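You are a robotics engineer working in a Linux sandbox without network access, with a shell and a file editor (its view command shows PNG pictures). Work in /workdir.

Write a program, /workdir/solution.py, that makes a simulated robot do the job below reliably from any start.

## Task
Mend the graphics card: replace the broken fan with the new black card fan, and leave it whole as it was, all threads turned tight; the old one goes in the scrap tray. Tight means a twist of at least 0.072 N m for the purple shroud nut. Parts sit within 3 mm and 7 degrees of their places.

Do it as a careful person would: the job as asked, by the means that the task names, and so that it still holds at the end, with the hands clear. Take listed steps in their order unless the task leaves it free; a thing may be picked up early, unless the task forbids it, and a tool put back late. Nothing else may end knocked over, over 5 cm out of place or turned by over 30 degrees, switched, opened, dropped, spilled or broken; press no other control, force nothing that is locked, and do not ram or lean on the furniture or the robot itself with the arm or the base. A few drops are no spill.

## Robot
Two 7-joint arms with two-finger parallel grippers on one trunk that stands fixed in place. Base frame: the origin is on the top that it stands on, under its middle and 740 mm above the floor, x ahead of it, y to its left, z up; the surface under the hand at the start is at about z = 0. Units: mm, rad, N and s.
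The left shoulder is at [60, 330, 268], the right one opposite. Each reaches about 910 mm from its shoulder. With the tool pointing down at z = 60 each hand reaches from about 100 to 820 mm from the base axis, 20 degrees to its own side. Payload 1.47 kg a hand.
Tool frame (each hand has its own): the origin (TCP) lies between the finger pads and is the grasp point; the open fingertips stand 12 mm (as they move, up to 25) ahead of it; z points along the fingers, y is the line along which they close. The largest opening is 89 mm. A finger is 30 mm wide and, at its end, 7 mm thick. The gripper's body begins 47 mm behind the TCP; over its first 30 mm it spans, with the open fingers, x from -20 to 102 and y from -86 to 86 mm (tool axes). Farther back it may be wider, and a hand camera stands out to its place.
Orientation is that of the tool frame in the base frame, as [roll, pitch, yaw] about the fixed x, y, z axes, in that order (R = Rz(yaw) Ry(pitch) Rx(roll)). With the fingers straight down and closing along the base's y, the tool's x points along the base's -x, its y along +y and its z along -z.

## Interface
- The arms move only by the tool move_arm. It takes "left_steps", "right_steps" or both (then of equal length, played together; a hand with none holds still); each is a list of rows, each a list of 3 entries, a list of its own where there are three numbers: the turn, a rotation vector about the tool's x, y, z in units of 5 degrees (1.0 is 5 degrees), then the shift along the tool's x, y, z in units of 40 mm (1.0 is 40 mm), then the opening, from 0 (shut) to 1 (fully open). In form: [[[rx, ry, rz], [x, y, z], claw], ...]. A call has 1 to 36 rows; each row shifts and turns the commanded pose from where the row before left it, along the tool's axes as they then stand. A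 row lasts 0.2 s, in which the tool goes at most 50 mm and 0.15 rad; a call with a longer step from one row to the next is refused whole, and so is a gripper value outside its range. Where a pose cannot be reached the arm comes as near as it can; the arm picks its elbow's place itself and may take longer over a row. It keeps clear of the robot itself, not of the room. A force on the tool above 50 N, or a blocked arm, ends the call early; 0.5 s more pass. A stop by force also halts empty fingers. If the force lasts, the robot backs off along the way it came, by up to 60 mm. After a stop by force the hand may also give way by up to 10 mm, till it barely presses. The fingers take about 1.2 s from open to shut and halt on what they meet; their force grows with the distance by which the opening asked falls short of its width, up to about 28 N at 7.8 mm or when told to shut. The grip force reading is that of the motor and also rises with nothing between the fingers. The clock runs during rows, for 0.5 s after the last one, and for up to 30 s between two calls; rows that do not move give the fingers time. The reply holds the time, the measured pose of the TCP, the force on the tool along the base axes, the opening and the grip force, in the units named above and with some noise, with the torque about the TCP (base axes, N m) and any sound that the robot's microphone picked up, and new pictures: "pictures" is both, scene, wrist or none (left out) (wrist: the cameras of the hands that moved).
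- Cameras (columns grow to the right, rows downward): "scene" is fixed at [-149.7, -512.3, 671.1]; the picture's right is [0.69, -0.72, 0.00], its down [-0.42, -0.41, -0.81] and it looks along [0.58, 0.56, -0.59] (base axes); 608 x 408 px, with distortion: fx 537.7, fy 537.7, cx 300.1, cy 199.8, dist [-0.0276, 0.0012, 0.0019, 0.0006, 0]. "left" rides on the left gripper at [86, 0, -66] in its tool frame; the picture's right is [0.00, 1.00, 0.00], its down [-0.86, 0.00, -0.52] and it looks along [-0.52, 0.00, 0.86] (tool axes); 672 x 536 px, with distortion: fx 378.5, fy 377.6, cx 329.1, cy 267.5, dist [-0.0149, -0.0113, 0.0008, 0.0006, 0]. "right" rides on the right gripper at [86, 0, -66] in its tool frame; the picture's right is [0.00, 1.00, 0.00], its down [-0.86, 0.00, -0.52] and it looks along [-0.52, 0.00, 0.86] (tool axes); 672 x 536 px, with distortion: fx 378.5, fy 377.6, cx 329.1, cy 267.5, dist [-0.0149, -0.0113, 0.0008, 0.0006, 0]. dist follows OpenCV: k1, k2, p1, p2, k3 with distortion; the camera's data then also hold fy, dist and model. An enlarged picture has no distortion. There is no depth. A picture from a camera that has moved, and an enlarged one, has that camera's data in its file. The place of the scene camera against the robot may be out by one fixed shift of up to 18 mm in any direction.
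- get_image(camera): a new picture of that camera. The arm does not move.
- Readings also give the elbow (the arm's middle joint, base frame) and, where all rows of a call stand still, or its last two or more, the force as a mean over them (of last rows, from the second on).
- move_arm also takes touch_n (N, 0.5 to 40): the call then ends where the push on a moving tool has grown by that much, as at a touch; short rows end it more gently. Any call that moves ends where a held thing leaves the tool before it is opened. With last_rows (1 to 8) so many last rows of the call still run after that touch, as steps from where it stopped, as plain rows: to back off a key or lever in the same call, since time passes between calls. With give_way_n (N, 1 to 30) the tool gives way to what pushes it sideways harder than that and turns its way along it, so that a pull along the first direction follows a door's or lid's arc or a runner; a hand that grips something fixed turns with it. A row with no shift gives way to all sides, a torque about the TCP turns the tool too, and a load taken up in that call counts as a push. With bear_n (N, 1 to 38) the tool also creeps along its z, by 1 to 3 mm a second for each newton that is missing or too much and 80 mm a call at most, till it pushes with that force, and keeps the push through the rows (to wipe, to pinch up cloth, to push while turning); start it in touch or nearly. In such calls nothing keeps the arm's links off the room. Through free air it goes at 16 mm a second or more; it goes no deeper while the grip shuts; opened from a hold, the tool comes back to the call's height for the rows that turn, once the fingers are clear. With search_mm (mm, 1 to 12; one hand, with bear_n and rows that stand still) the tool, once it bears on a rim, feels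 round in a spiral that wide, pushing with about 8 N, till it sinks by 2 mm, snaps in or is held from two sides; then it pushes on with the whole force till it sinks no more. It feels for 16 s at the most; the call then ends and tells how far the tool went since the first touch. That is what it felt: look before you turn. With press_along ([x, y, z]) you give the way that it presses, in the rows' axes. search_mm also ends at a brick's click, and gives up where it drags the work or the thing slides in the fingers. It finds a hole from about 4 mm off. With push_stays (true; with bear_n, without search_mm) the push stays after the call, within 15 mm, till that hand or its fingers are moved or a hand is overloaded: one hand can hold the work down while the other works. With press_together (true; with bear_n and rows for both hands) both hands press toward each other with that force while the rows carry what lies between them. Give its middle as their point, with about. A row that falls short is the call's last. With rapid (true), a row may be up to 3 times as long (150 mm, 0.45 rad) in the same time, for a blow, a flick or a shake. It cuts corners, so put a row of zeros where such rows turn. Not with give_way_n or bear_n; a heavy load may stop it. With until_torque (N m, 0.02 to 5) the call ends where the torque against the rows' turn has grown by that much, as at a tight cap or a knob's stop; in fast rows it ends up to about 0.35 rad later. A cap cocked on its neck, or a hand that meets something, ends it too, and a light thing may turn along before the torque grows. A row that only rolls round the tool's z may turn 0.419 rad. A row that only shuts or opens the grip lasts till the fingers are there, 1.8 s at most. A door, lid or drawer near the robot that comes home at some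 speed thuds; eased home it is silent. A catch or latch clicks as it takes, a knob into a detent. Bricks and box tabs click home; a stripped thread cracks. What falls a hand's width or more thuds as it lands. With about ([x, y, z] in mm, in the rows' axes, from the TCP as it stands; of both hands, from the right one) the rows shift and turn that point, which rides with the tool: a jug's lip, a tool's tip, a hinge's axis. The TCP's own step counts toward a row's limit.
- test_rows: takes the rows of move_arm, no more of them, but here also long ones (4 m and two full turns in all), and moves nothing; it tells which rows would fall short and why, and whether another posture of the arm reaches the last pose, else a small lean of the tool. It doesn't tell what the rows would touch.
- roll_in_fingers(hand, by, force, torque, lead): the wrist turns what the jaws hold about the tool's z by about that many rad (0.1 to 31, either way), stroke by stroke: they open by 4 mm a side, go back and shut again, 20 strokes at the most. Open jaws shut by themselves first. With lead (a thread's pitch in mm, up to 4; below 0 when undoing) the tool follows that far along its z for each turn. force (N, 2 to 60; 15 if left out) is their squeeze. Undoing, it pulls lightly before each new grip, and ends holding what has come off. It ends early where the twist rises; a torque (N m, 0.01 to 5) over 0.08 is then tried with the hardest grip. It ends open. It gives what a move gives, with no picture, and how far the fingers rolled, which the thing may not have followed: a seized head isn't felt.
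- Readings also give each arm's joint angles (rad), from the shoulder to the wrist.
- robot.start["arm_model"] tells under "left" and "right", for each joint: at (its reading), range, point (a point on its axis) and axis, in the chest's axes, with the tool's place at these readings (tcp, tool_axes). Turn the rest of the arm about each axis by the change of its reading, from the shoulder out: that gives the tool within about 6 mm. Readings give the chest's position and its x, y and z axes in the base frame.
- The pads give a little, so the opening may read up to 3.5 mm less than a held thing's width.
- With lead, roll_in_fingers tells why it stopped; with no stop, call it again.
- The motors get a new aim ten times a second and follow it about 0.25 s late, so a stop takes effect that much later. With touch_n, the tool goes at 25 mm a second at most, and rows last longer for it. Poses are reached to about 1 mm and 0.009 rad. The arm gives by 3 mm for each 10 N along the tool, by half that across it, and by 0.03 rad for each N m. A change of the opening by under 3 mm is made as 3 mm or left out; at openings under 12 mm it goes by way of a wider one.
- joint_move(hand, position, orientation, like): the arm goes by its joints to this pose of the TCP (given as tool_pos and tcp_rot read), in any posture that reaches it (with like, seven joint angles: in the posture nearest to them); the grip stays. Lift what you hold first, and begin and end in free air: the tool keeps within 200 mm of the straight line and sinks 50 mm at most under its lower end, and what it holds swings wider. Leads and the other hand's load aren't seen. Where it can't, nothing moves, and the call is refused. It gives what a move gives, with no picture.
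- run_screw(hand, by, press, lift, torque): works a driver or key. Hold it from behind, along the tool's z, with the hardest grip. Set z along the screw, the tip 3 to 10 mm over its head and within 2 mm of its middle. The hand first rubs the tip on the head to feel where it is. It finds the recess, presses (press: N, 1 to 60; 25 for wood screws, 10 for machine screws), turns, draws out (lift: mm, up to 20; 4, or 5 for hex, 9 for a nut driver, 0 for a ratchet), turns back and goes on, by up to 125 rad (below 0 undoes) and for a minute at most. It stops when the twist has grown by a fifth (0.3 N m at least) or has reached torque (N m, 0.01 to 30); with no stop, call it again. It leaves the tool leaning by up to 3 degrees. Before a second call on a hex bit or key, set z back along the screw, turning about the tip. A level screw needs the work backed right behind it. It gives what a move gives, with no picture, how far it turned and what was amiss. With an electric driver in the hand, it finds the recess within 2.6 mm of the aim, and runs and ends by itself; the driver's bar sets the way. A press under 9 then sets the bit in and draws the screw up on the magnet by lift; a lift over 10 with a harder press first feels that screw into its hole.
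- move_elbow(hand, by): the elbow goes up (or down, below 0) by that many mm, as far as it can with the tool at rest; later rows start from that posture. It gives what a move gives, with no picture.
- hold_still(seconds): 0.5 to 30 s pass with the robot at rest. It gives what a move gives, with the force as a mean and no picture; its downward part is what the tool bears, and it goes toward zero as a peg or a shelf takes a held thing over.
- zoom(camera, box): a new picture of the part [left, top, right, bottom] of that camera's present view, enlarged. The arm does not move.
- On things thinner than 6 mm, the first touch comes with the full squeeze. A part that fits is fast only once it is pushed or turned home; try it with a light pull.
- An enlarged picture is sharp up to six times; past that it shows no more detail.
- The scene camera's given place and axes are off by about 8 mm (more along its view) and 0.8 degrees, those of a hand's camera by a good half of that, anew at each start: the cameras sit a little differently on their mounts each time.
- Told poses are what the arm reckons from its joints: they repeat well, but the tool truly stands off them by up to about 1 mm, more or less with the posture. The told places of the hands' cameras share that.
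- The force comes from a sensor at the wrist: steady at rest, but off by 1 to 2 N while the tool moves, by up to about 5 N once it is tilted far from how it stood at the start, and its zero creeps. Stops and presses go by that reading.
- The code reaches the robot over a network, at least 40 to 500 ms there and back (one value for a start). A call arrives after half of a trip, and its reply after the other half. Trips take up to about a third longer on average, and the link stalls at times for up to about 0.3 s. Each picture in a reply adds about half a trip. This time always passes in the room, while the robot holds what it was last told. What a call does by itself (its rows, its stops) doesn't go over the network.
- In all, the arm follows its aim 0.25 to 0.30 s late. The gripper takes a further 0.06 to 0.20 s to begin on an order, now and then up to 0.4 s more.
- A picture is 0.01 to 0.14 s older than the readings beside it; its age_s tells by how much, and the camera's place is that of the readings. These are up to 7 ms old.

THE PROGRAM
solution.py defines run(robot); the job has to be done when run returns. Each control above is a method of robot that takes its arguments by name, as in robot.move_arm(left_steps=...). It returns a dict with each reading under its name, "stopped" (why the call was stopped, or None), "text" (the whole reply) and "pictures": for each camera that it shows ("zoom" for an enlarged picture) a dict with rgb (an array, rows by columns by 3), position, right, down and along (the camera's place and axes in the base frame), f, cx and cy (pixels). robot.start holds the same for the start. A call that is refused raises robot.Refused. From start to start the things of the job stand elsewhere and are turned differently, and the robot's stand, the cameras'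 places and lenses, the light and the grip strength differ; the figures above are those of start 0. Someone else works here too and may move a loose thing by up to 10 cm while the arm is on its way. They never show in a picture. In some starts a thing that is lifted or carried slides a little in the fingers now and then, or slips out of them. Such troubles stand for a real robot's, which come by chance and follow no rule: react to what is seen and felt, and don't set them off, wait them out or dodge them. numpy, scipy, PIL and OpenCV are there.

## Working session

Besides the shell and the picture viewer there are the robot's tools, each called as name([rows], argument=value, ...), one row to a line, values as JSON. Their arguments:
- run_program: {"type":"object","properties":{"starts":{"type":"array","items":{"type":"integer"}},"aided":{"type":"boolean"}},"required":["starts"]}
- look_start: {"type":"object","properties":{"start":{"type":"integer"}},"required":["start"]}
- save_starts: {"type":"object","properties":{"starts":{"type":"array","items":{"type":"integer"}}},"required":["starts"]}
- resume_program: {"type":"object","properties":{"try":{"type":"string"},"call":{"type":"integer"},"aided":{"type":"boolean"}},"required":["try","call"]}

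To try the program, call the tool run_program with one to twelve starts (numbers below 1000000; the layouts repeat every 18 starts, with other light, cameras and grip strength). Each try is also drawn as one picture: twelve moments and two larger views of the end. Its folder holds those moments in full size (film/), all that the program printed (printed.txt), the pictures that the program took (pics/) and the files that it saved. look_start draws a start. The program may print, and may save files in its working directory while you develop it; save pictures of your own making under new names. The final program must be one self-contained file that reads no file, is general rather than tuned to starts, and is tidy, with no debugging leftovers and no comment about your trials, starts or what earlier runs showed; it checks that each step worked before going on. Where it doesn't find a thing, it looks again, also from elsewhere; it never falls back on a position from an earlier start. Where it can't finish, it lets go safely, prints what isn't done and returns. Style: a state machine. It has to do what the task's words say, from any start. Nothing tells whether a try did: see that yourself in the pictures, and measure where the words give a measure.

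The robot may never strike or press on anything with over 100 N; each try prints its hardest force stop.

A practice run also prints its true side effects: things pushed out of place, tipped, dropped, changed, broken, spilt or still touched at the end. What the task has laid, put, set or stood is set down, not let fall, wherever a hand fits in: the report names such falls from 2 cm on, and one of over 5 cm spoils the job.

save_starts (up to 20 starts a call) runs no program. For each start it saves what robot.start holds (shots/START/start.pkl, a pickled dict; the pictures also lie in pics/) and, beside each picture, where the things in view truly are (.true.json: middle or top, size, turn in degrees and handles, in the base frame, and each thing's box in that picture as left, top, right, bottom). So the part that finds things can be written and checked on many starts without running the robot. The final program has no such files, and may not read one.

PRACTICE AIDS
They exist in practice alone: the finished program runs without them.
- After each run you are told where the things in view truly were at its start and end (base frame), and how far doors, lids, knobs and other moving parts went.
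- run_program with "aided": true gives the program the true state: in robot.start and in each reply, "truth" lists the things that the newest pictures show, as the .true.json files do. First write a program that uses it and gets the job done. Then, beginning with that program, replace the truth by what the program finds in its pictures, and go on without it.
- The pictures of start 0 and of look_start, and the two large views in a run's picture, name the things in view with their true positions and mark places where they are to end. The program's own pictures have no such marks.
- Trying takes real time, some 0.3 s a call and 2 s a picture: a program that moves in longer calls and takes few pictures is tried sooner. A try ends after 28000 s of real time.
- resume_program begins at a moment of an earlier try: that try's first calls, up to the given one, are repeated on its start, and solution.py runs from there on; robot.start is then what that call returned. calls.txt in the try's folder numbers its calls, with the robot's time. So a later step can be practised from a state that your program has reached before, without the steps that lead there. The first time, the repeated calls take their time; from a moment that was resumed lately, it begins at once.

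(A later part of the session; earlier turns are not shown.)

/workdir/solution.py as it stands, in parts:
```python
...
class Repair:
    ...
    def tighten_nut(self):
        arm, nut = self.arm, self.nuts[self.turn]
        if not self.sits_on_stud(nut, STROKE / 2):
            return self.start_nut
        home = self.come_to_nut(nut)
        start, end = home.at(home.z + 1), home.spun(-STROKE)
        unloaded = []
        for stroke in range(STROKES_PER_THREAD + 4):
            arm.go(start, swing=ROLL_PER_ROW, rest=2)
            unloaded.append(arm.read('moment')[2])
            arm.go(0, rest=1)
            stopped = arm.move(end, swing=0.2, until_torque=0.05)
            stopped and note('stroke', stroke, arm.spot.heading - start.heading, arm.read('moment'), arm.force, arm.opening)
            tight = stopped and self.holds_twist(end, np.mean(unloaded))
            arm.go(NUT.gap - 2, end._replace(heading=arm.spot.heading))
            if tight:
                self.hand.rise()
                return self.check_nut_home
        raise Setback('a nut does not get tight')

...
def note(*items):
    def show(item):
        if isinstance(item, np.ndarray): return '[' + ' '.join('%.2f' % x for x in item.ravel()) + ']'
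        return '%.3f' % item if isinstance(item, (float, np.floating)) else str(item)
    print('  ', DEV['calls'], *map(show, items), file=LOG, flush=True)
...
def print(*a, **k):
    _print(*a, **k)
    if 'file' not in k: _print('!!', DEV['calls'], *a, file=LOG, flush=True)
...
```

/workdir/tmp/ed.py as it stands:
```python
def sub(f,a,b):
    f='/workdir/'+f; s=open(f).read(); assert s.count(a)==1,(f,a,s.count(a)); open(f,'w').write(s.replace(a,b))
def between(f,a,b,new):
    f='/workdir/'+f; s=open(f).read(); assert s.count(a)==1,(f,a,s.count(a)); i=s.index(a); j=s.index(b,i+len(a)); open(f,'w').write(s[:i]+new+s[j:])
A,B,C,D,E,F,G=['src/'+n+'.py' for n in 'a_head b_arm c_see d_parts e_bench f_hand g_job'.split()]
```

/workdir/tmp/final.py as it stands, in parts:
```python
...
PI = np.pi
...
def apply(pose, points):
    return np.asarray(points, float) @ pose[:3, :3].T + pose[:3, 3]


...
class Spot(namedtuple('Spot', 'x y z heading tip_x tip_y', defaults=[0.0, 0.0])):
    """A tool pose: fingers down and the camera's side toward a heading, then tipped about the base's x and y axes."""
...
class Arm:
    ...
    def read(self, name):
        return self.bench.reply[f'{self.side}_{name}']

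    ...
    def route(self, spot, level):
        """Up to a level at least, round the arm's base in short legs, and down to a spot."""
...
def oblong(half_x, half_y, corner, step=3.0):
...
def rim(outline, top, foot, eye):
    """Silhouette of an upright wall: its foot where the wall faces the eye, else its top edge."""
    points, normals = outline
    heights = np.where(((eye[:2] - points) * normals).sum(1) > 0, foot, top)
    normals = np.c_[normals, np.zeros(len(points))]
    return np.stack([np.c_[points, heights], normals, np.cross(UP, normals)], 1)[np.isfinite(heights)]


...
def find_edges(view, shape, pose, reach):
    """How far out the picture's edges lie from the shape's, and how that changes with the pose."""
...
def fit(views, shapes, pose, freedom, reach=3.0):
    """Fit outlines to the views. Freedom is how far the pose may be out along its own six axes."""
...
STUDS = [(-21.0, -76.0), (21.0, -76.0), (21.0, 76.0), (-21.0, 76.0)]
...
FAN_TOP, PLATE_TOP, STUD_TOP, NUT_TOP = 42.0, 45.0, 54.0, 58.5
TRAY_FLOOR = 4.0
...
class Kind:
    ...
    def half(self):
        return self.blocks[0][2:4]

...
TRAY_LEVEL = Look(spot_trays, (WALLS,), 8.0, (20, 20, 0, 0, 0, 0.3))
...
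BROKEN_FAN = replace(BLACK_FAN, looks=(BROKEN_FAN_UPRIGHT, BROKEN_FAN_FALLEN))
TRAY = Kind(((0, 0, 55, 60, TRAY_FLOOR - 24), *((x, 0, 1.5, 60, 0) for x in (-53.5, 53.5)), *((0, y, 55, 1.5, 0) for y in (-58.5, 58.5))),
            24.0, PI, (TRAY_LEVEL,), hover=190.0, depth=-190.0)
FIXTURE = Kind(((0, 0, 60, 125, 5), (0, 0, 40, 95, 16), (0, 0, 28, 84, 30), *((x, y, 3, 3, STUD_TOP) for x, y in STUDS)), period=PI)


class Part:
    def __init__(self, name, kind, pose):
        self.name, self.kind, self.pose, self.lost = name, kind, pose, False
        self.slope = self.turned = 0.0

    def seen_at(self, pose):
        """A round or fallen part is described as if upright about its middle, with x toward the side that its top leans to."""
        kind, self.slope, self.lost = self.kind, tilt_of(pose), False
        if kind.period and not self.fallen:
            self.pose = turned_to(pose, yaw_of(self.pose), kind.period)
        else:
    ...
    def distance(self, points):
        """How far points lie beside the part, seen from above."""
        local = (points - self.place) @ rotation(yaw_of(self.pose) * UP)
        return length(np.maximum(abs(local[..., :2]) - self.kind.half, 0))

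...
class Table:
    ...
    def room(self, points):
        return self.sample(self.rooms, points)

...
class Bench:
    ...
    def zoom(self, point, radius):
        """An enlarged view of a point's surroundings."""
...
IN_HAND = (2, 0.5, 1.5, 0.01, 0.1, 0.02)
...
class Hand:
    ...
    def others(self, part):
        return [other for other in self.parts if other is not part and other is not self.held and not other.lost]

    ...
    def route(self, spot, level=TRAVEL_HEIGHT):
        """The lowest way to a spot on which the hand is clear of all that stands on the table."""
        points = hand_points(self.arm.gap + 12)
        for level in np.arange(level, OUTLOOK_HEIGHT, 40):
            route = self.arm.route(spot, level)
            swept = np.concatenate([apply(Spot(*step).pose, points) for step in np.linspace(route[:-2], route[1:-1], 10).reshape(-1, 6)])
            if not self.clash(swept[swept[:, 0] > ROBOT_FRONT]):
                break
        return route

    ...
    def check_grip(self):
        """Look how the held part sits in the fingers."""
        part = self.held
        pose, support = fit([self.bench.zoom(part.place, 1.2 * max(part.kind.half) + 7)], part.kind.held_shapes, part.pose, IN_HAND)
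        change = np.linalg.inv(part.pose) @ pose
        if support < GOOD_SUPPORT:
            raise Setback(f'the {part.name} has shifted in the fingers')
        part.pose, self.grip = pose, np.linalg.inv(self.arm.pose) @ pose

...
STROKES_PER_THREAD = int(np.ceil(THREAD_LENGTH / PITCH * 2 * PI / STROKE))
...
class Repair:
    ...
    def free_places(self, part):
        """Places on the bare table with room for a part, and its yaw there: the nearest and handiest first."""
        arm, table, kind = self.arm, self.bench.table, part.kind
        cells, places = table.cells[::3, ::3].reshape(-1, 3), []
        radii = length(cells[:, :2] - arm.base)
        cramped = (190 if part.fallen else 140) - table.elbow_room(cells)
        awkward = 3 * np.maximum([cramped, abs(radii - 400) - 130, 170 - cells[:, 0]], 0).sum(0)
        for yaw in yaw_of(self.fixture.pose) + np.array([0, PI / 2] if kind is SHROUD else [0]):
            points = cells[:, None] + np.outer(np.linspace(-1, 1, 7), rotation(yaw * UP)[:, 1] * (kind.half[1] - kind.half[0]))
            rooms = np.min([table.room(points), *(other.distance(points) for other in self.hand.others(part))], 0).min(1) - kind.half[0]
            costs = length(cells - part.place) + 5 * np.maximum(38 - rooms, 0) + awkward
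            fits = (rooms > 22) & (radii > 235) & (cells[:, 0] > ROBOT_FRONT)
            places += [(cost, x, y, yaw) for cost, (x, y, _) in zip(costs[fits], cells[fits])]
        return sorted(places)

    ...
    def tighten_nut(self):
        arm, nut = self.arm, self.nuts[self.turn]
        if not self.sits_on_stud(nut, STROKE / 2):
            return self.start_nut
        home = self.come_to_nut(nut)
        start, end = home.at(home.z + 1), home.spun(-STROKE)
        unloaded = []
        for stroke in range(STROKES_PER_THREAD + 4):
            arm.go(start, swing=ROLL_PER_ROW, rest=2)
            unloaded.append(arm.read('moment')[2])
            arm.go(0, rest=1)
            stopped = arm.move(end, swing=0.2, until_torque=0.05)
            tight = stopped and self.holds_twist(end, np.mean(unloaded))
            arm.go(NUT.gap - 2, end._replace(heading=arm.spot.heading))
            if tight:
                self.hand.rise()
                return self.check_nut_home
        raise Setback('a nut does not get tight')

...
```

```bash
cd /workdir && cp -r src tmp/src_v10 && cat dev/final.py && python dev/final.py tmp/final.py && cat src/c_see.py
```

```text
import glob, re, sys
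s = ''.join(open(f).read() for f in sorted(glob.glob('/workdir/src/[a-g]_*.py')))
s = re.sub(r'^ *(stopped and )?(note|checkpoint)\(.*\n', '', s, flags=re.M)
s = re.sub(r"disturbed\((.*), '\w+'\)", r'\1', s)
for a, b in (("    def run(self, state):\n        visits = Counter()\n", "    def run(self):\n        state, visits = self.clear_view, Counter()\n"),
             ("    repair = Repair(robot)\n    repair.run(repair.clear_view)\n", "    Repair(robot).run()\n")):
    assert s.count(a) == 1, a
    s = s.replace(a, b)
compile(s, 'solution.py', 'exec')
open(sys.argv[1], 'w').write(s)
for k, l in enumerate(s.split('\n')):
    if len(l) > 130: print(k + 1, len(l), l.strip()[:70])
522 132 misses, slopes = map(np.concatenate, zip(*(find_edges(view, shape, pos
584 138 faces = [rim(oblong(25, 25, 5), *((z, np.nan) if shows else (np.nan, z
828 138 TRAY = Kind(((0, 0, 55, 60, TRAY_FLOOR - 24), *((x, 0, 1.5, 60, 0) for
830 132 FIXTURE = Kind(((0, 0, 60, 125, 5), (0, 0, 40, 95, 16), (0, 0, 28, 84,
1061 137 swept = np.concatenate([apply(Spot(*step).pose, points) for step in np
1226 132 pose, support = fit([self.bench.zoom(part.place, 1.2 * max(part.kind.h
1367 136 rooms = np.min([table.room(points), *(other.distance(points) for other
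# ---------------------------------------------------------------- pictures

TABLE_COLOUR = np.array([0.81, 1.0, 1.19])


def purple(rgb):
    return np.minimum(rgb[..., 0], rgb[..., 2]) - rgb[..., 1]


def red(rgb):
    return rgb[..., 0] - rgb[..., 1:].max(-1)


def warm(rgb):
    return rgb[..., 0] - rgb[..., 2]


def pale(rgb):
    return rgb.min(-1)


def dark(rgb):
    return -pale(rgb)


def dusty(rgb):
    """Nearness to the broken fan's greyish brown."""
    return -np.minimum(abs(share(warm, rgb) - 0.21), 0.25)


def black(rgb):
    return -np.minimum(rgb.max(-1), 0.9)


def share(tint, rgb):
    """A tint's strength, whatever the light."""
    return tint(rgb) / (rgb.mean(-1) + 0.15)


class View:
    """A white-balanced picture with its camera's pose and lens."""

    def __init__(self, picture, mount, gains):
        self.told = pose_of(picture['position'])
        self.told[:3, :3] = np.array([picture['right'], picture['down'], picture['along']]).T
        self.stand(self.told @ mount)
        self.focal = np.array([picture['f'], picture.get('fy', picture['f'])])
        self.middle = np.array([picture['cx'], picture['cy']])
        self.lens = np.array(picture.get('dist', np.zeros(5)), float)
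        self.rgb = cv2.GaussianBlur((picture['rgb'] * gains).astype(np.float32), (0, 0), 0.8)
        self.size = np.array(self.rgb.shape[1::-1])

    def stand(self, pose):
        self.pose, self.eye = pose, pose[:3, 3]

    def project(self, points):
        seen = (np.asarray(points, float) - self.eye) @ self.pose[:3, :3]
        x, y = np.moveaxis(np.clip(seen[..., :2] / np.maximum(seen[..., 2:], 1e-3), -1.25, 1.25), -1, 0)
        k1, k2, p1, p2, k3 = self.lens
        square = x * x + y * y
        bulge = 1 + square * (k1 + square * (k2 + square * k3))
        return self.middle + self.focal * np.stack([x * bulge + 2 * p1 * x * y + p2 * (square + 2 * x * x),
                                                    y * bulge + 2 * p2 * x * y + p1 * (square + 2 * y * y)], -1)

    def locate(self, pixels, height):
        """The points at a height that the pixels show."""
        flat = (np.asarray(pixels, float).reshape(-1, 1, 2) - self.middle) / self.focal
        flat = cv2.undistortPoints(flat, np.eye(3), self.lens)[:, 0]
        rays = np.c_[flat, np.ones(len(flat))] @ self.pose[:3, :3].T
        return self.eye + rays * ((height - self.eye[2]) / rays[:, 2])[:, None]

    def shows(self, pixels, margin=0):
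        return ((pixels >= margin) & (pixels <= self.size - 1 - margin)).all(-1)

    def colours(self, pixels):
        return cv2.remap(self.rgb, pixels.astype(np.float32), None, cv2.INTER_LINEAR, borderMode=cv2.BORDER_REPLICATE)


def cross_sight(views, places):
    """The point on both lines from two views' eyes through a place each, and by how much the lines miss it."""
    eyes = np.array([view.eye for view in views])
    rays = places - eyes
    ends = eyes + rays * np.linalg.lstsq(rays.T * [1, -1], eyes[1] - eyes[0], rcond=None)[0][:, None]
    return ends.mean(0), length(ends[1] - ends[0])


def find_outlines(view, mask, height):
    """The outlines of a mask's patches, laid on the plane at a height."""
    mask = cv2.morphologyEx(mask.astype(np.uint8), cv2.MORPH_OPEN, np.ones((2, 2), np.uint8))
    contours = cv2.findContours(mask, cv2.RETR_LIST, cv2.CHAIN_APPROX_NONE)[0]
    return [view.locate(contour, height)[:, :2].astype(np.float32) for contour in contours if len(contour) > 10]


def find_blobs(view, tint, levels, height, smallest, largest):
    """Middles of the compact patches where a tint is over one of the levels, with an area in a range of square mm."""
    blobs, strength = [], share(tint, view.rgb)
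    for outline in (outline for level in levels for outline in find_outlines(view, strength > level, height)):
        moments = cv2.moments(cv2.convexHull(outline))
        area = moments['m00']
        if smallest < area < largest and area > 1.7 * cv2.minEnclosingCircle(outline)[1] ** 2:
            middle = np.array([moments['m10'] / area, moments['m01'] / area, height])
            blobs += [middle] * all(length(middle - other) > 8 for other in blobs)
    return blobs


# ---------------------------------------------------------------- outlines, and fitting them to pictures

Shape = namedtuple('Shape', 'edges tint contrast')
Fit = namedtuple('Fit', 'pose support')


def circle(x, y, radius, count=32):
    """Points and outward normals of a disc's edge, or of a hole's for a radius below zero."""
    angles = np.arange(count) * 2 * PI / count
    ways = np.c_[np.cos(angles), np.sin(angles)]
    return [x, y] + abs(radius) * ways, np.sign(radius) * ways


def oblong(half_x, half_y, corner, step=3.0):
    points, normals = [], []
    for normal, out, along in (([1, 0], half_x, half_y), ([0, 1], half_y, half_x)):
        for sign, run in product((1, -1), np.linspace(corner - along, along - corner, int(2 * along / step))):
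            points.append(sign * out * np.array(normal) + run * np.array(normal[::-1]))
            normals.append(sign * np.array(normal))
    return np.array(points), np.array(normals, float)


def rim(outline, top, foot, eye):
    """Silhouette of an upright wall: its foot where the wall faces the eye, else its top edge."""
    points, normals = outline
    heights = np.where(((eye[:2] - points) * normals).sum(1) > 0, foot, top)
    normals = np.c_[normals, np.zeros(len(points))]
    return np.stack([np.c_[points, heights], normals, np.cross(UP, normals)], 1)[np.isfinite(heights)]


def post(x, y, radius, top, foot, eye, count=8):
    """The two side lines of an upright cylinder."""
    toward = eye[:2] - [x, y]
    if length(toward) < 0.2 * abs(eye[2] - top):
        return np.zeros((0, 3, 3))
    lines = []
    for sign, height in product((1, -1), np.linspace(foot, top, count)):
        angle = np.arctan2(toward[1], toward[0]) + sign * np.arccos(radius / length(toward))
        normal = np.array([np.cos(angle), np.sin(angle), 0.0])
        lines.append([[x, y, height] + radius * normal, normal, UP])
    return np.array(lines)


def find_edges(view, shape, pose, reach):
    """How far out the picture's edges lie from the shape's, and how that changes with the pose."""
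    points, normals, tangents = np.moveaxis(shape.edges(apply(np.linalg.inv(pose), view.eye)), 1, 0)

    def pixels(shift=0.0):
        return view.project(apply(pose, points + shift))

    here = pixels()
    across = (pixels(0.1 * tangents) - here)[:, ::-1] * [1, -1]
    across *= np.sign((across * (pixels(0.1 * normals) - here)).sum(1))[:, None] / (length(across)[:, None] + 1e-9)
    scale = view.focal[0] / ((apply(pose, points) - view.eye) @ view.pose[:3, 2])
    width = max(0.25, reach / 8, 1.5 / scale.mean())
    offsets = np.linspace(-reach, reach, 33)
    ahead, behind = (view.colours(here[:, None] + (scale[:, None] * across)[:, None] * (offsets + side)[:, None])
                     for side in (width, -width))
    light = (ahead + behind).mean((1, 2))[:, None] / 2 + 0.15
    drop = ndimage.gaussian_filter1d((shape.tint(behind) - shape.tint(ahead)) / light, 1.0, axis=1, mode='nearest')
    rows, best = np.arange(len(points)), (drop * np.exp(-0.5 * (offsets / reach) ** 2)).argmax(1)
    near = abs(offsets - offsets[best][:, None]) < 1.6 * width
    peak = np.maximum(drop - 0.6 * drop[rows, best][:, None], 0) * near + 1e-9 * near
    found = (drop[rows, best] > shape.contrast) & (best % 32 > 0)
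    moves = list(np.eye(3)) + [np.cross(axis, points) for axis in np.eye(3)]
    slopes = np.stack([((pixels(1e-3 * move) - here) * across).sum(1) * 1e3 / scale for move in moves], 1)
    shown = view.shows(here, 2)
    return np.where(found, peak @ offsets / peak.sum(1), np.inf)[shown], slopes[shown]


def fit(views, shapes, pose, freedom, reach=3.0):
    """Fit outlines to the views. Freedom is how far the pose may be out along its own six axes."""
    prior, moved = 1 / np.maximum(freedom, 1e-6) ** 2, np.zeros(6)
    for reach in np.geomspace(reach, 0.8, 5):
        misses, slopes = map(np.concatenate, zip(*(find_edges(view, shape, pose, reach) for view, shape in product(views, shapes))))
        found, count = np.isfinite(misses), len(misses)
        misses, slopes, change = misses[found], slopes[found], np.zeros(6)
        for spread in np.geomspace(reach, reach / 4, 8):
            weights = 4.0 / (1 + ((misses - slopes @ change) / spread) ** 2) ** 2
            change = np.linalg.solve(slopes.T * weights @ slopes + np.diag(prior), slopes.T * weights @ misses - prior * moved)
        pose, moved = nudged(pose, change), moved + change
    close = max(0.35, 1.3 * length(views[0].eye - pose[:3, 3]) / views[0].focal[0])
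    return Fit(pose, (abs(misses - slopes @ change) < close).sum() / max(count, 10))
```

```bash
cd /workdir && sed -n '1,225p' src/d_parts.py
```

```text
# ---------------------------------------------------------------- the parts
# A loose part's frame lies in the middle of its top face; the card's lies on the table under its middle.

STUDS = [(-21.0, -76.0), (21.0, -76.0), (21.0, 76.0), (-21.0, 76.0)]
SEAT_Y = 36.0
FAN_TOP, PLATE_TOP, STUD_TOP, NUT_TOP = 42.0, 45.0, 54.0, 58.5
TRAY_FLOOR = 4.0
FAN_MARKS = [(-20.0, -20.0), (20.0, -20.0), (20.0, 20.0), (-20.0, 20.0)]
HUB_DEPTH = 0.9


def nut_edges(eye):
    """The silhouette of the knurl and the collar from any side, and the mouth of the bore where it shows."""
    knurl, collar, step, foot = 7.8, 6.6, -10.2, -13.3
    edges = np.concatenate([*(rim(circle(0, 0, radius), z, z, eye) for radius, z in ((knurl, 0), (knurl, step), (collar, foot))),
                            post(0, 0, knurl + 0.1, -1, step + 1, eye, 5), post(0, 0, collar, step - 0.8, foot + 0.5, eye, 3)])
    rays = edges[:, :1] + np.linspace(-16, 16, 65)[:, None] * (edges[:, :1] - eye) / length(eye)
    radii = np.select([rays[..., 2] > -0.05, rays[..., 2] > step + 0.05, rays[..., 2] > foot + 0.05], [0, knurl, collar])
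    mouth = rim(circle(0, 0, -2.32, 24), *[foot * (eye[2] < 0)] * 2, eye)
    return np.concatenate([edges[(length(rays[..., :2]) > radii - 0.05).all(1)], mouth[:24 * (abs(eye[2]) > 0.6 * length(eye))]])


def held_nut_edges(eye):
    edges = np.concatenate([rim(circle(0, 0, 7.8, 48), 0, np.nan, eye), rim(circle(0, 0, 7.05, 48), np.nan, -12.4, eye)])
    return edges[abs(edges[:, 0, 1]) < 4.5]


def bore_edges(eye):
    return rim(circle(0, 0, -2.32, 24), 0, 0, eye)


def shroud_edges(eye):
    holes = [rim(circle(0, y, -23.0), 0, np.nan, eye) for y in (-SEAT_Y, SEAT_Y)]
    holes += [rim(circle(x, y, -2.7, 12), 0, 0, eye) for x, y in STUDS]
    return np.concatenate(holes + [rim(oblong(29, 84, 2, 5.0), 0, np.nan, eye)])


def tray_edges(eye):
    return rim(oblong(55, 60, 3), 0, -24, eye)


def hub_edges(eye):
    return rim(circle(0, 0, 7.8), -HUB_DEPTH, -HUB_DEPTH, eye)


def mark_edges(eye):
    return np.concatenate([rim(circle(x, y, -1.55, 12), 0, 0, eye) for x, y in FAN_MARKS])


def frame_edges(eye):
    """The silhouette of a fan's frame from any side."""
    faces = [rim(oblong(25, 25, 5), *((z, np.nan) if shows else (np.nan, z)), eye) for z, shows in ((0, eye[2] > 0), (-12, eye[2] < -12))]
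    corners = np.concatenate([post(x, y, 5, -1, -11, eye, 4) for x, y in FAN_MARKS])
    return np.concatenate([*faces, corners[(corners[:, 0, :2] * corners[:, 1, :2] > 0).all(1)]])


def standoff_edges(eye):
    corners, lines = circle(0, 0, 4.04, 6)[0][:, ::-1], []
    for stud, sign in product(STUDS, (1, -1)):
        toward = np.r_[eye[:2] - stud, 0]
        normal = sign * np.cross(UP, toward) / length(toward)
        corner = stud + corners[(corners @ normal[:2]).argmax()]
        if length(toward) > 0.2 * eye[2]:
            lines += [[[*corner, height], normal, UP] for height in np.linspace(28, FAN_TOP - 1, 12)]
    return np.reshape(lines, (-1, 3, 3))


def stud_edges(eye):
    return np.concatenate([post(0, 0, 2.0, -1.5, -7.5, eye), rim(circle(0, 0, 2.0, 16), -0.8, np.nan, eye)])


KNURL = Shape(nut_edges, purple, 0.04)
HELD_KNURL = Shape(held_nut_edges, dark, 0.15)
BORE = Shape(bore_edges, pale, 0.06)
PLATE = Shape(shroud_edges, pale, 0.12)
WALLS = Shape(tray_edges, red, 0.2)
HUB = Shape(hub_edges, red, 0.15)
MARKS = Shape(mark_edges, pale, 0.1)
BLACK_FRAME = Shape(frame_edges, black, 0.1)
DUSTY_FRAME = Shape(frame_edges, dusty, 0.04)
STANDOFFS = Shape(standoff_edges, warm, 0.1)
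STUD = Shape(stud_edges, dark, 0.1)


def spot_nuts(view, height):
    return [pose_of(blob + 4 * UP) for blob in find_blobs(view, purple, (0.06, 0.09, 0.13), height - 4, 110, 600)]


def spot_stray_nuts(view, height):
    """Nuts on their own, and both ends of purple patches that are as long as two."""
    nuts = spot_nuts(view, height)
    for outline in find_outlines(view, share(purple, view.rgb) > 0.07, height - 6):
        corners = cv2.boxPoints(cv2.minAreaRect(outline))
        across, along = sorted(corners[1:3] - corners[:2], key=length)
        if 12 < length(across) < 32 and 27 < length(along) < 48:
            nuts += [pose_of([*corners.mean(0) + way * along / 4, height]) for way in (1, -1)]
    return nuts


def spot_hubs(view, height):
    return find_blobs(view, red, (0.3, 0.45), height, 110, 330)


def spot_shrouds(view, height):
    """Pairs of fan holes in a pale plate, at whatever slant."""
    def misses(change, guess, rings):
        into = np.linalg.inv(nudged(guess, change))
        eye, points = apply(into, view.eye), apply(into, rings)
        points = eye + (points - eye) * eye[2] / (eye[2] - points[:, 2:])
        return np.hypot(points[:, 0], abs(points[:, 1]) - SEAT_Y) - 22.5

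    holes, shrouds = [], []
    for outline in (outline for level in (1.05, 0.8) for outline in find_outlines(view, pale(view.rgb) < level, height)):
        hull = cv2.convexHull(outline)[:, 0]
        middle, sizes, _ = cv2.fitEllipse(hull.repeat(5, 0))
        if 12 < min(sizes) and 34 < max(sizes) < 70 and all(length(np.subtract(middle, other[:2])) > 8 for other, _ in holes):
            holes.append((np.r_[middle, height], np.c_[hull, np.full(len(hull), height)]))
    for (a, ring_a), (b, ring_b) in combinations(holes, 2):
        if 45 < length(b - a) < 110:
            guess = pose_of((a + b) / 2, np.arctan2(*(b - a)[1::-1]) + PI / 2)
            best = min((least_squares(misses, [0, 0, 0, 0, roll, 0], x_scale=[30, 30, 30, 1, 1, 1], loss='soft_l1', max_nfev=40,
                                      args=(guess, np.r_[ring_a, ring_b])) for roll in (-0.6, 0.6)), key=lambda best: best.cost)
            pose = nudged(guess, best.x)
            if np.median(abs(best.fun)) < 1 and abs(pose[2, 3] - height) < 90:
                pose[:3, 3] = view.locate(view.project(pose[:3, 3]), height)[0]
                shrouds.append(pose)
    return shrouds


def spot_fans(view, height):
    """Squares of four ring marks."""
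    middle, steps = view.locate(view.size / 2, height)[0], np.arange(-130, 130, 1 / 3)
    grid = middle + np.stack([*np.meshgrid(steps, steps), np.zeros((len(steps),) * 2)], -1)
    pixels = view.project(grid)
    top = pale(view.colours(pixels)) + 0.1
    core = cv2.GaussianBlur(top, (0, 0), 1.5)
    ring = np.min([ndimage.shift(core, way, order=0, mode='nearest') for way in circle(0, 0, 6.3, 16)[0]], 0)
    score = ndimage.uniform_filter(ring / core, 3) * view.shows(pixels, 3)
    peaks = np.argwhere((score == ndimage.maximum_filter(score, 13)) & (score > 1.1))
    peaks = tuple(peaks[np.argsort(-score[tuple(peaks.T)])[:40]].T)
    marks, pixels, squares = grid[peaks], pixels[peaks], {}
    for a, b in combinations(range(len(marks)), 2):
        middle, arm = (marks[a] + marks[b]) / 2, np.cross(UP, marks[b] - marks[a]) / 2
        gaps = length(marks - [[middle - arm], [middle + arm]])
        if 21 < length(arm) < 37 and gaps.min(1).max() < 7:
            corners = [a, gaps[0].argmin(), b, gaps[1].argmin()]
            squares[frozenset(corners)] = corners, pose_of(middle, np.arctan2(arm[1], arm[0]) - 0.75 * PI)
    fans, model = [], np.c_[FAN_MARKS, np.zeros(4)]
    for corners, guess in squares.values():
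        best = least_squares(lambda change: (view.project(apply(nudged(guess, change), model)) - pixels[corners]).ravel(),
                             np.zeros(6), x_scale=[30, 30, 30, 1, 1, 1])
        if abs(best.fun).max() < 0.5 * view.focal[0] / length(view.eye - guess[:3, 3]):
            fans.append(nudged(guess, best.x))
    return fans


def colour_round(view, pose, radius):
    """The median colour on a circle about a part's middle."""
    points = np.c_[circle(0, 0, radius, 24)[0], np.zeros(24)]
    return np.median(view.colours(view.project(apply(pose, points))[None])[0], 0)


def spot_black_fans(view, height):
    return [fan for fan in spot_fans(view, height) if share(red, colour_round(view, fan, 4)) > 0.35]


def spot_red_hubs(view, height):
    """From afar, where its marks do not show, a black fan is a red disc in a dark ring."""
    discs = [pose_of(blob + HUB_DEPTH * UP) for blob in spot_hubs(view, height - HUB_DEPTH)]
    return [disc for disc in discs if colour_round(view, disc, 22).mean() < 0.6]


def spot_broken_fans(view, height):
    hubs = [(fan, colour_round(view, fan, 4)) for fan in spot_fans(view, height)]
    return [fan for fan, hub in hubs if share(red, hub) < 0.35 and share(warm, hub) > 0.1]


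def spot_frames(view, height, tint, levels):
    """Patches of a fan's colour and size, however it lies."""
    frames, strength = [], tint(view.rgb)
    span = int(6 * view.focal[0] / (view.eye[2] - height)) | 1
    for level in levels:
        for outline in find_outlines(view, cv2.blur(1.0 * (strength > level), (span, span)) > 0.4, height - 6):
            middle, sizes, angle = cv2.minAreaRect(outline)
            whole = view.shows(view.project(np.insert(outline, 2, height - 6, 1)), 3).all()
            if whole and 11 < min(sizes) < 85 and 44 < max(sizes) < 115 and cv2.contourArea(outline) > 0.55 * np.prod(sizes):
                frame = pose_of([*middle, height], np.radians(angle))
                frames += [frame] * all(length((frame - other)[:3, 3]) > 3 for other in frames)
    return frames


def spot_black_frames(view, height):
    return spot_frames(view, height, black, (-0.35, -0.45, -0.55))


def spot_dusty_frames(view, height):
    return spot_frames(view, height, dusty, (-0.06, -0.09, -0.12))


def spot_trays(view, height):
    trays = []
    for outline in find_outlines(view, share(red, view.rgb) > 0.3, height):
        middle, sizes, angle = cv2.minAreaRect(outline)
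        if 95 < min(sizes) and max(sizes) < 150:
            trays.append(pose_of([*middle, height], np.radians(angle) + PI / 2 * (sizes[0] > sizes[1])))
    return trays


def spot_cards(view):
    """Four nuts in an oblong round one red hub; the card's y axis points to that hub."""
    nuts = [nut[:3, 3] * [1, 1, 0] for nut in spot_nuts(view, NUT_TOP)]
    diagonals = [(a, b) for a, b in combinations(nuts, 2) if abs(length(b - a) - 2 * length(STUDS[0])) < 10]
    hubs, cards = spot_hubs(view, FAN_TOP), []
    for (a, b), (c, d) in combinations(diagonals, 2):
        along = max(b - a + d - c, b - a + c - d, key=length)
        if length(a + b - c - d) < 12 and abs(min(length(a - c), length(a - d)) - 2 * STUDS[1][0]) < 7:
            ways = [pose_of((a + b + c + d) / 4, np.arctan2(along[1], along[0]) + turn) for turn in (PI / 2, -PI / 2)]
            ways = [way for way in ways if any(length(hub - apply(way, [0, SEAT_Y, FAN_TOP])) < 10 for hub in hubs)]
            cards += ways * (len(ways) == 1)
    return cards


def red_side_up(views, pose):
    """A black fan's pose, turned over if the face that shows best says that the red hub is on the other side."""
    def squareness(sight):
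```

```bash
cd /workdir/tmp && cat > e2.py <<'E'
exec(open('ed.py').read())
sub(C,"""        misses, slopes = map(np.concatenate, zip(*(find_edges(view, shape, pose, reach) for view, shape in product(views, shapes))))
""","""        edges = [find_edges(view, shape, pose, reach) for view, shape in product(views, shapes)]
        misses, slopes = map(np.concatenate, zip(*edges))
""")
sub(D,"""    faces = [rim(oblong(25, 25, 5), *((z, np.nan) if shows else (np.nan, z)), eye) for z, shows in ((0, eye[2] > 0), (-12, eye[2] < -12))]
""","""    faces = [rim(oblong(25, 25, 5), *((z, np.nan) if shows else (np.nan, z)), eye)
             for z, shows in ((0, eye[2] > 0), (-12, eye[2] < -12))]
""")
between(D,"TRAY = Kind(","\n\nclass Part","""TRAY = Kind(((0, 0, 55, 60, TRAY_FLOOR - 24), *((x, 0, 1.5, 60, 0) for x in (-53.5, 53.5)),
             *((0, y, 55, 1.5, 0) for y in (-58.5, 58.5))), 24.0, PI, (TRAY_LEVEL,), hover=190.0, depth=-190.0)
FIXTURE = Kind(((0, 0, 60, 125, 5), (0, 0, 40, 95, 16), (0, 0, 28, 84, 30),
                *((x, y, 3, 3, STUD_TOP) for x, y in STUDS)), period=PI)
""")
sub(F,"""            swept = np.concatenate([apply(Spot(*step).pose, points) for step in np.linspace(route[:-2], route[1:-1], 10).reshape(-1, 6)])
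""","""            steps = np.linspace(route[:-2], route[1:-1], 10).reshape(-1, 6)
            swept = np.concatenate([apply(Spot(*step).pose, points) for step in steps])
""")
sub(F,"""        pose, support = fit([self.bench.zoom(part.place, 1.2 * max(part.kind.half) + 7)], part.kind.held_shapes, part.pose, IN_HAND)
""","""        view = self.bench.zoom(part.place, 1.2 * max(part.kind.half) + 7)
        pose, support = fit([view], part.kind.held_shapes, part.pose, IN_HAND)
""")
sub(G,"""            rooms = np.min([table.room(points), *(other.distance(points) for other in self.hand.others(part))], 0).min(1) - kind.half[0]
""","""            gaps = [table.room(points), *(other.distance(points) for other in self.hand.others(part))]
            rooms = np.min(gaps, (0, 2)) - kind.half[0]
""")
E
python e2.py && cd .. && python dev/final.py solution.py && python - <<'E'
import ast,builtins,re
s=open('/workdir/solution.py').read(); t=ast.parse(s)
names=[n.id for n in ast.walk(t) if isinstance(n,ast.Name) and isinstance(n.ctx,ast.Load)]
attrs=[n.attr for n in ast.walk(t) if isinstance(n,ast.Attribute) and isinstance(n.ctx,ast.Load)]
defs=[n.name for n in ast.walk(t) if isinstance(n,(ast.FunctionDef,ast.ClassDef))]
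stores=[n.id for n in ast.walk(t) if isinstance(n,ast.Name) and isinstance(n.ctx,ast.Store)]
args=[a.arg for n in ast.walk(t) if isinstance(n,ast.arguments) for a in n.args+n.kwonlyargs+[x for x in (n.vararg,n.kwarg) if x]]
imps=[(a.asname or a.name) for n in ast.walk(t) if isinstance(n,(ast.Import,ast.ImportFrom)) for a in n.names]
print('unused defs',[d for d in defs if d not in names and d not in attrs])
print('unused stores',{d for d in stores if d not in names})
print('unused imports',[d for d in imps if d not in names])
print('undefined',{n for n in names if n not in defs+stores+args+imps and not hasattr(builtins,n)})
print('unused attrs',{n.attr for n in ast.walk(t) if isinstance(n,ast.Attribute) and isinstance(n.ctx,ast.Store)}-set(attrs))
for f in ast.walk(t):
    if isinstance(f,ast.FunctionDef):
        st={n.id for n in ast.walk(f) if isinstance(n,ast.Name) and isinstance(n.ctx,ast.Store)}; ld={n.id for n in ast.walk(f) if isinstance(n,ast.Name) and isinstance(n.ctx,ast.Load)}
        u=(st|{a.arg for a in f.args.args})-ld-{'_','self'}
        if u: print(f.name,u)
print(len(s.split('\n')), re.findall(r'note\(|checkpoint|disturbed|open\(|print\(.*',s))
E
```

```text
unused defs ['__init__', '__init__', '__init__', '__init__', '__init__', '__init__', '__init__']
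unused stores {'widths', '_', 'slack', 'held_shapes', 'CORNER', 'STEP', 'hover', 'depth', 'looks', 'rights'}
unused imports []
undefined {'setback'}
unused attrs set()
check_grip {'change'}
tighten_nut {'stroke'}
1649 ["print(f'{state.__name__}: {setback}')", "print('Not done: ' + ', '.join(STEPS[self.steps_done:]) if state else 'The card is mended.')", "print(f'recover: {setback}')"]
```

```bash
cd /workdir/tmp && cat > e3.py <<'E'
exec(open('ed.py').read())
sub(F,"""        change = np.linalg.inv(part.pose) @ pose
        note('slid', part.name, change[:3, 3], Rotation.from_matrix(change[:3, :3]).as_rotvec(), 'support', support)
""","""        note('slid', part.name, (np.linalg.inv(part.pose) @ pose)[:3, 3], 'support', support)
""")
sub(G,"        for stroke in range(STROKES_PER_THREAD + 4):","        for _ in range(STROKES_PER_THREAD + 4):")
sub(G,"note('stroke', stroke, arm","note('stroke', len(unloaded), arm")
E
python e3.py && cd .. && python dev/final.py solution.py && cp solution.py tmp/final_v10.py && tail -5 solution.py
```

```text
        self.arm.move(self.arm.spot.at(CLEAR_HEIGHT))


def run(robot):
    Repair(robot).run()
```

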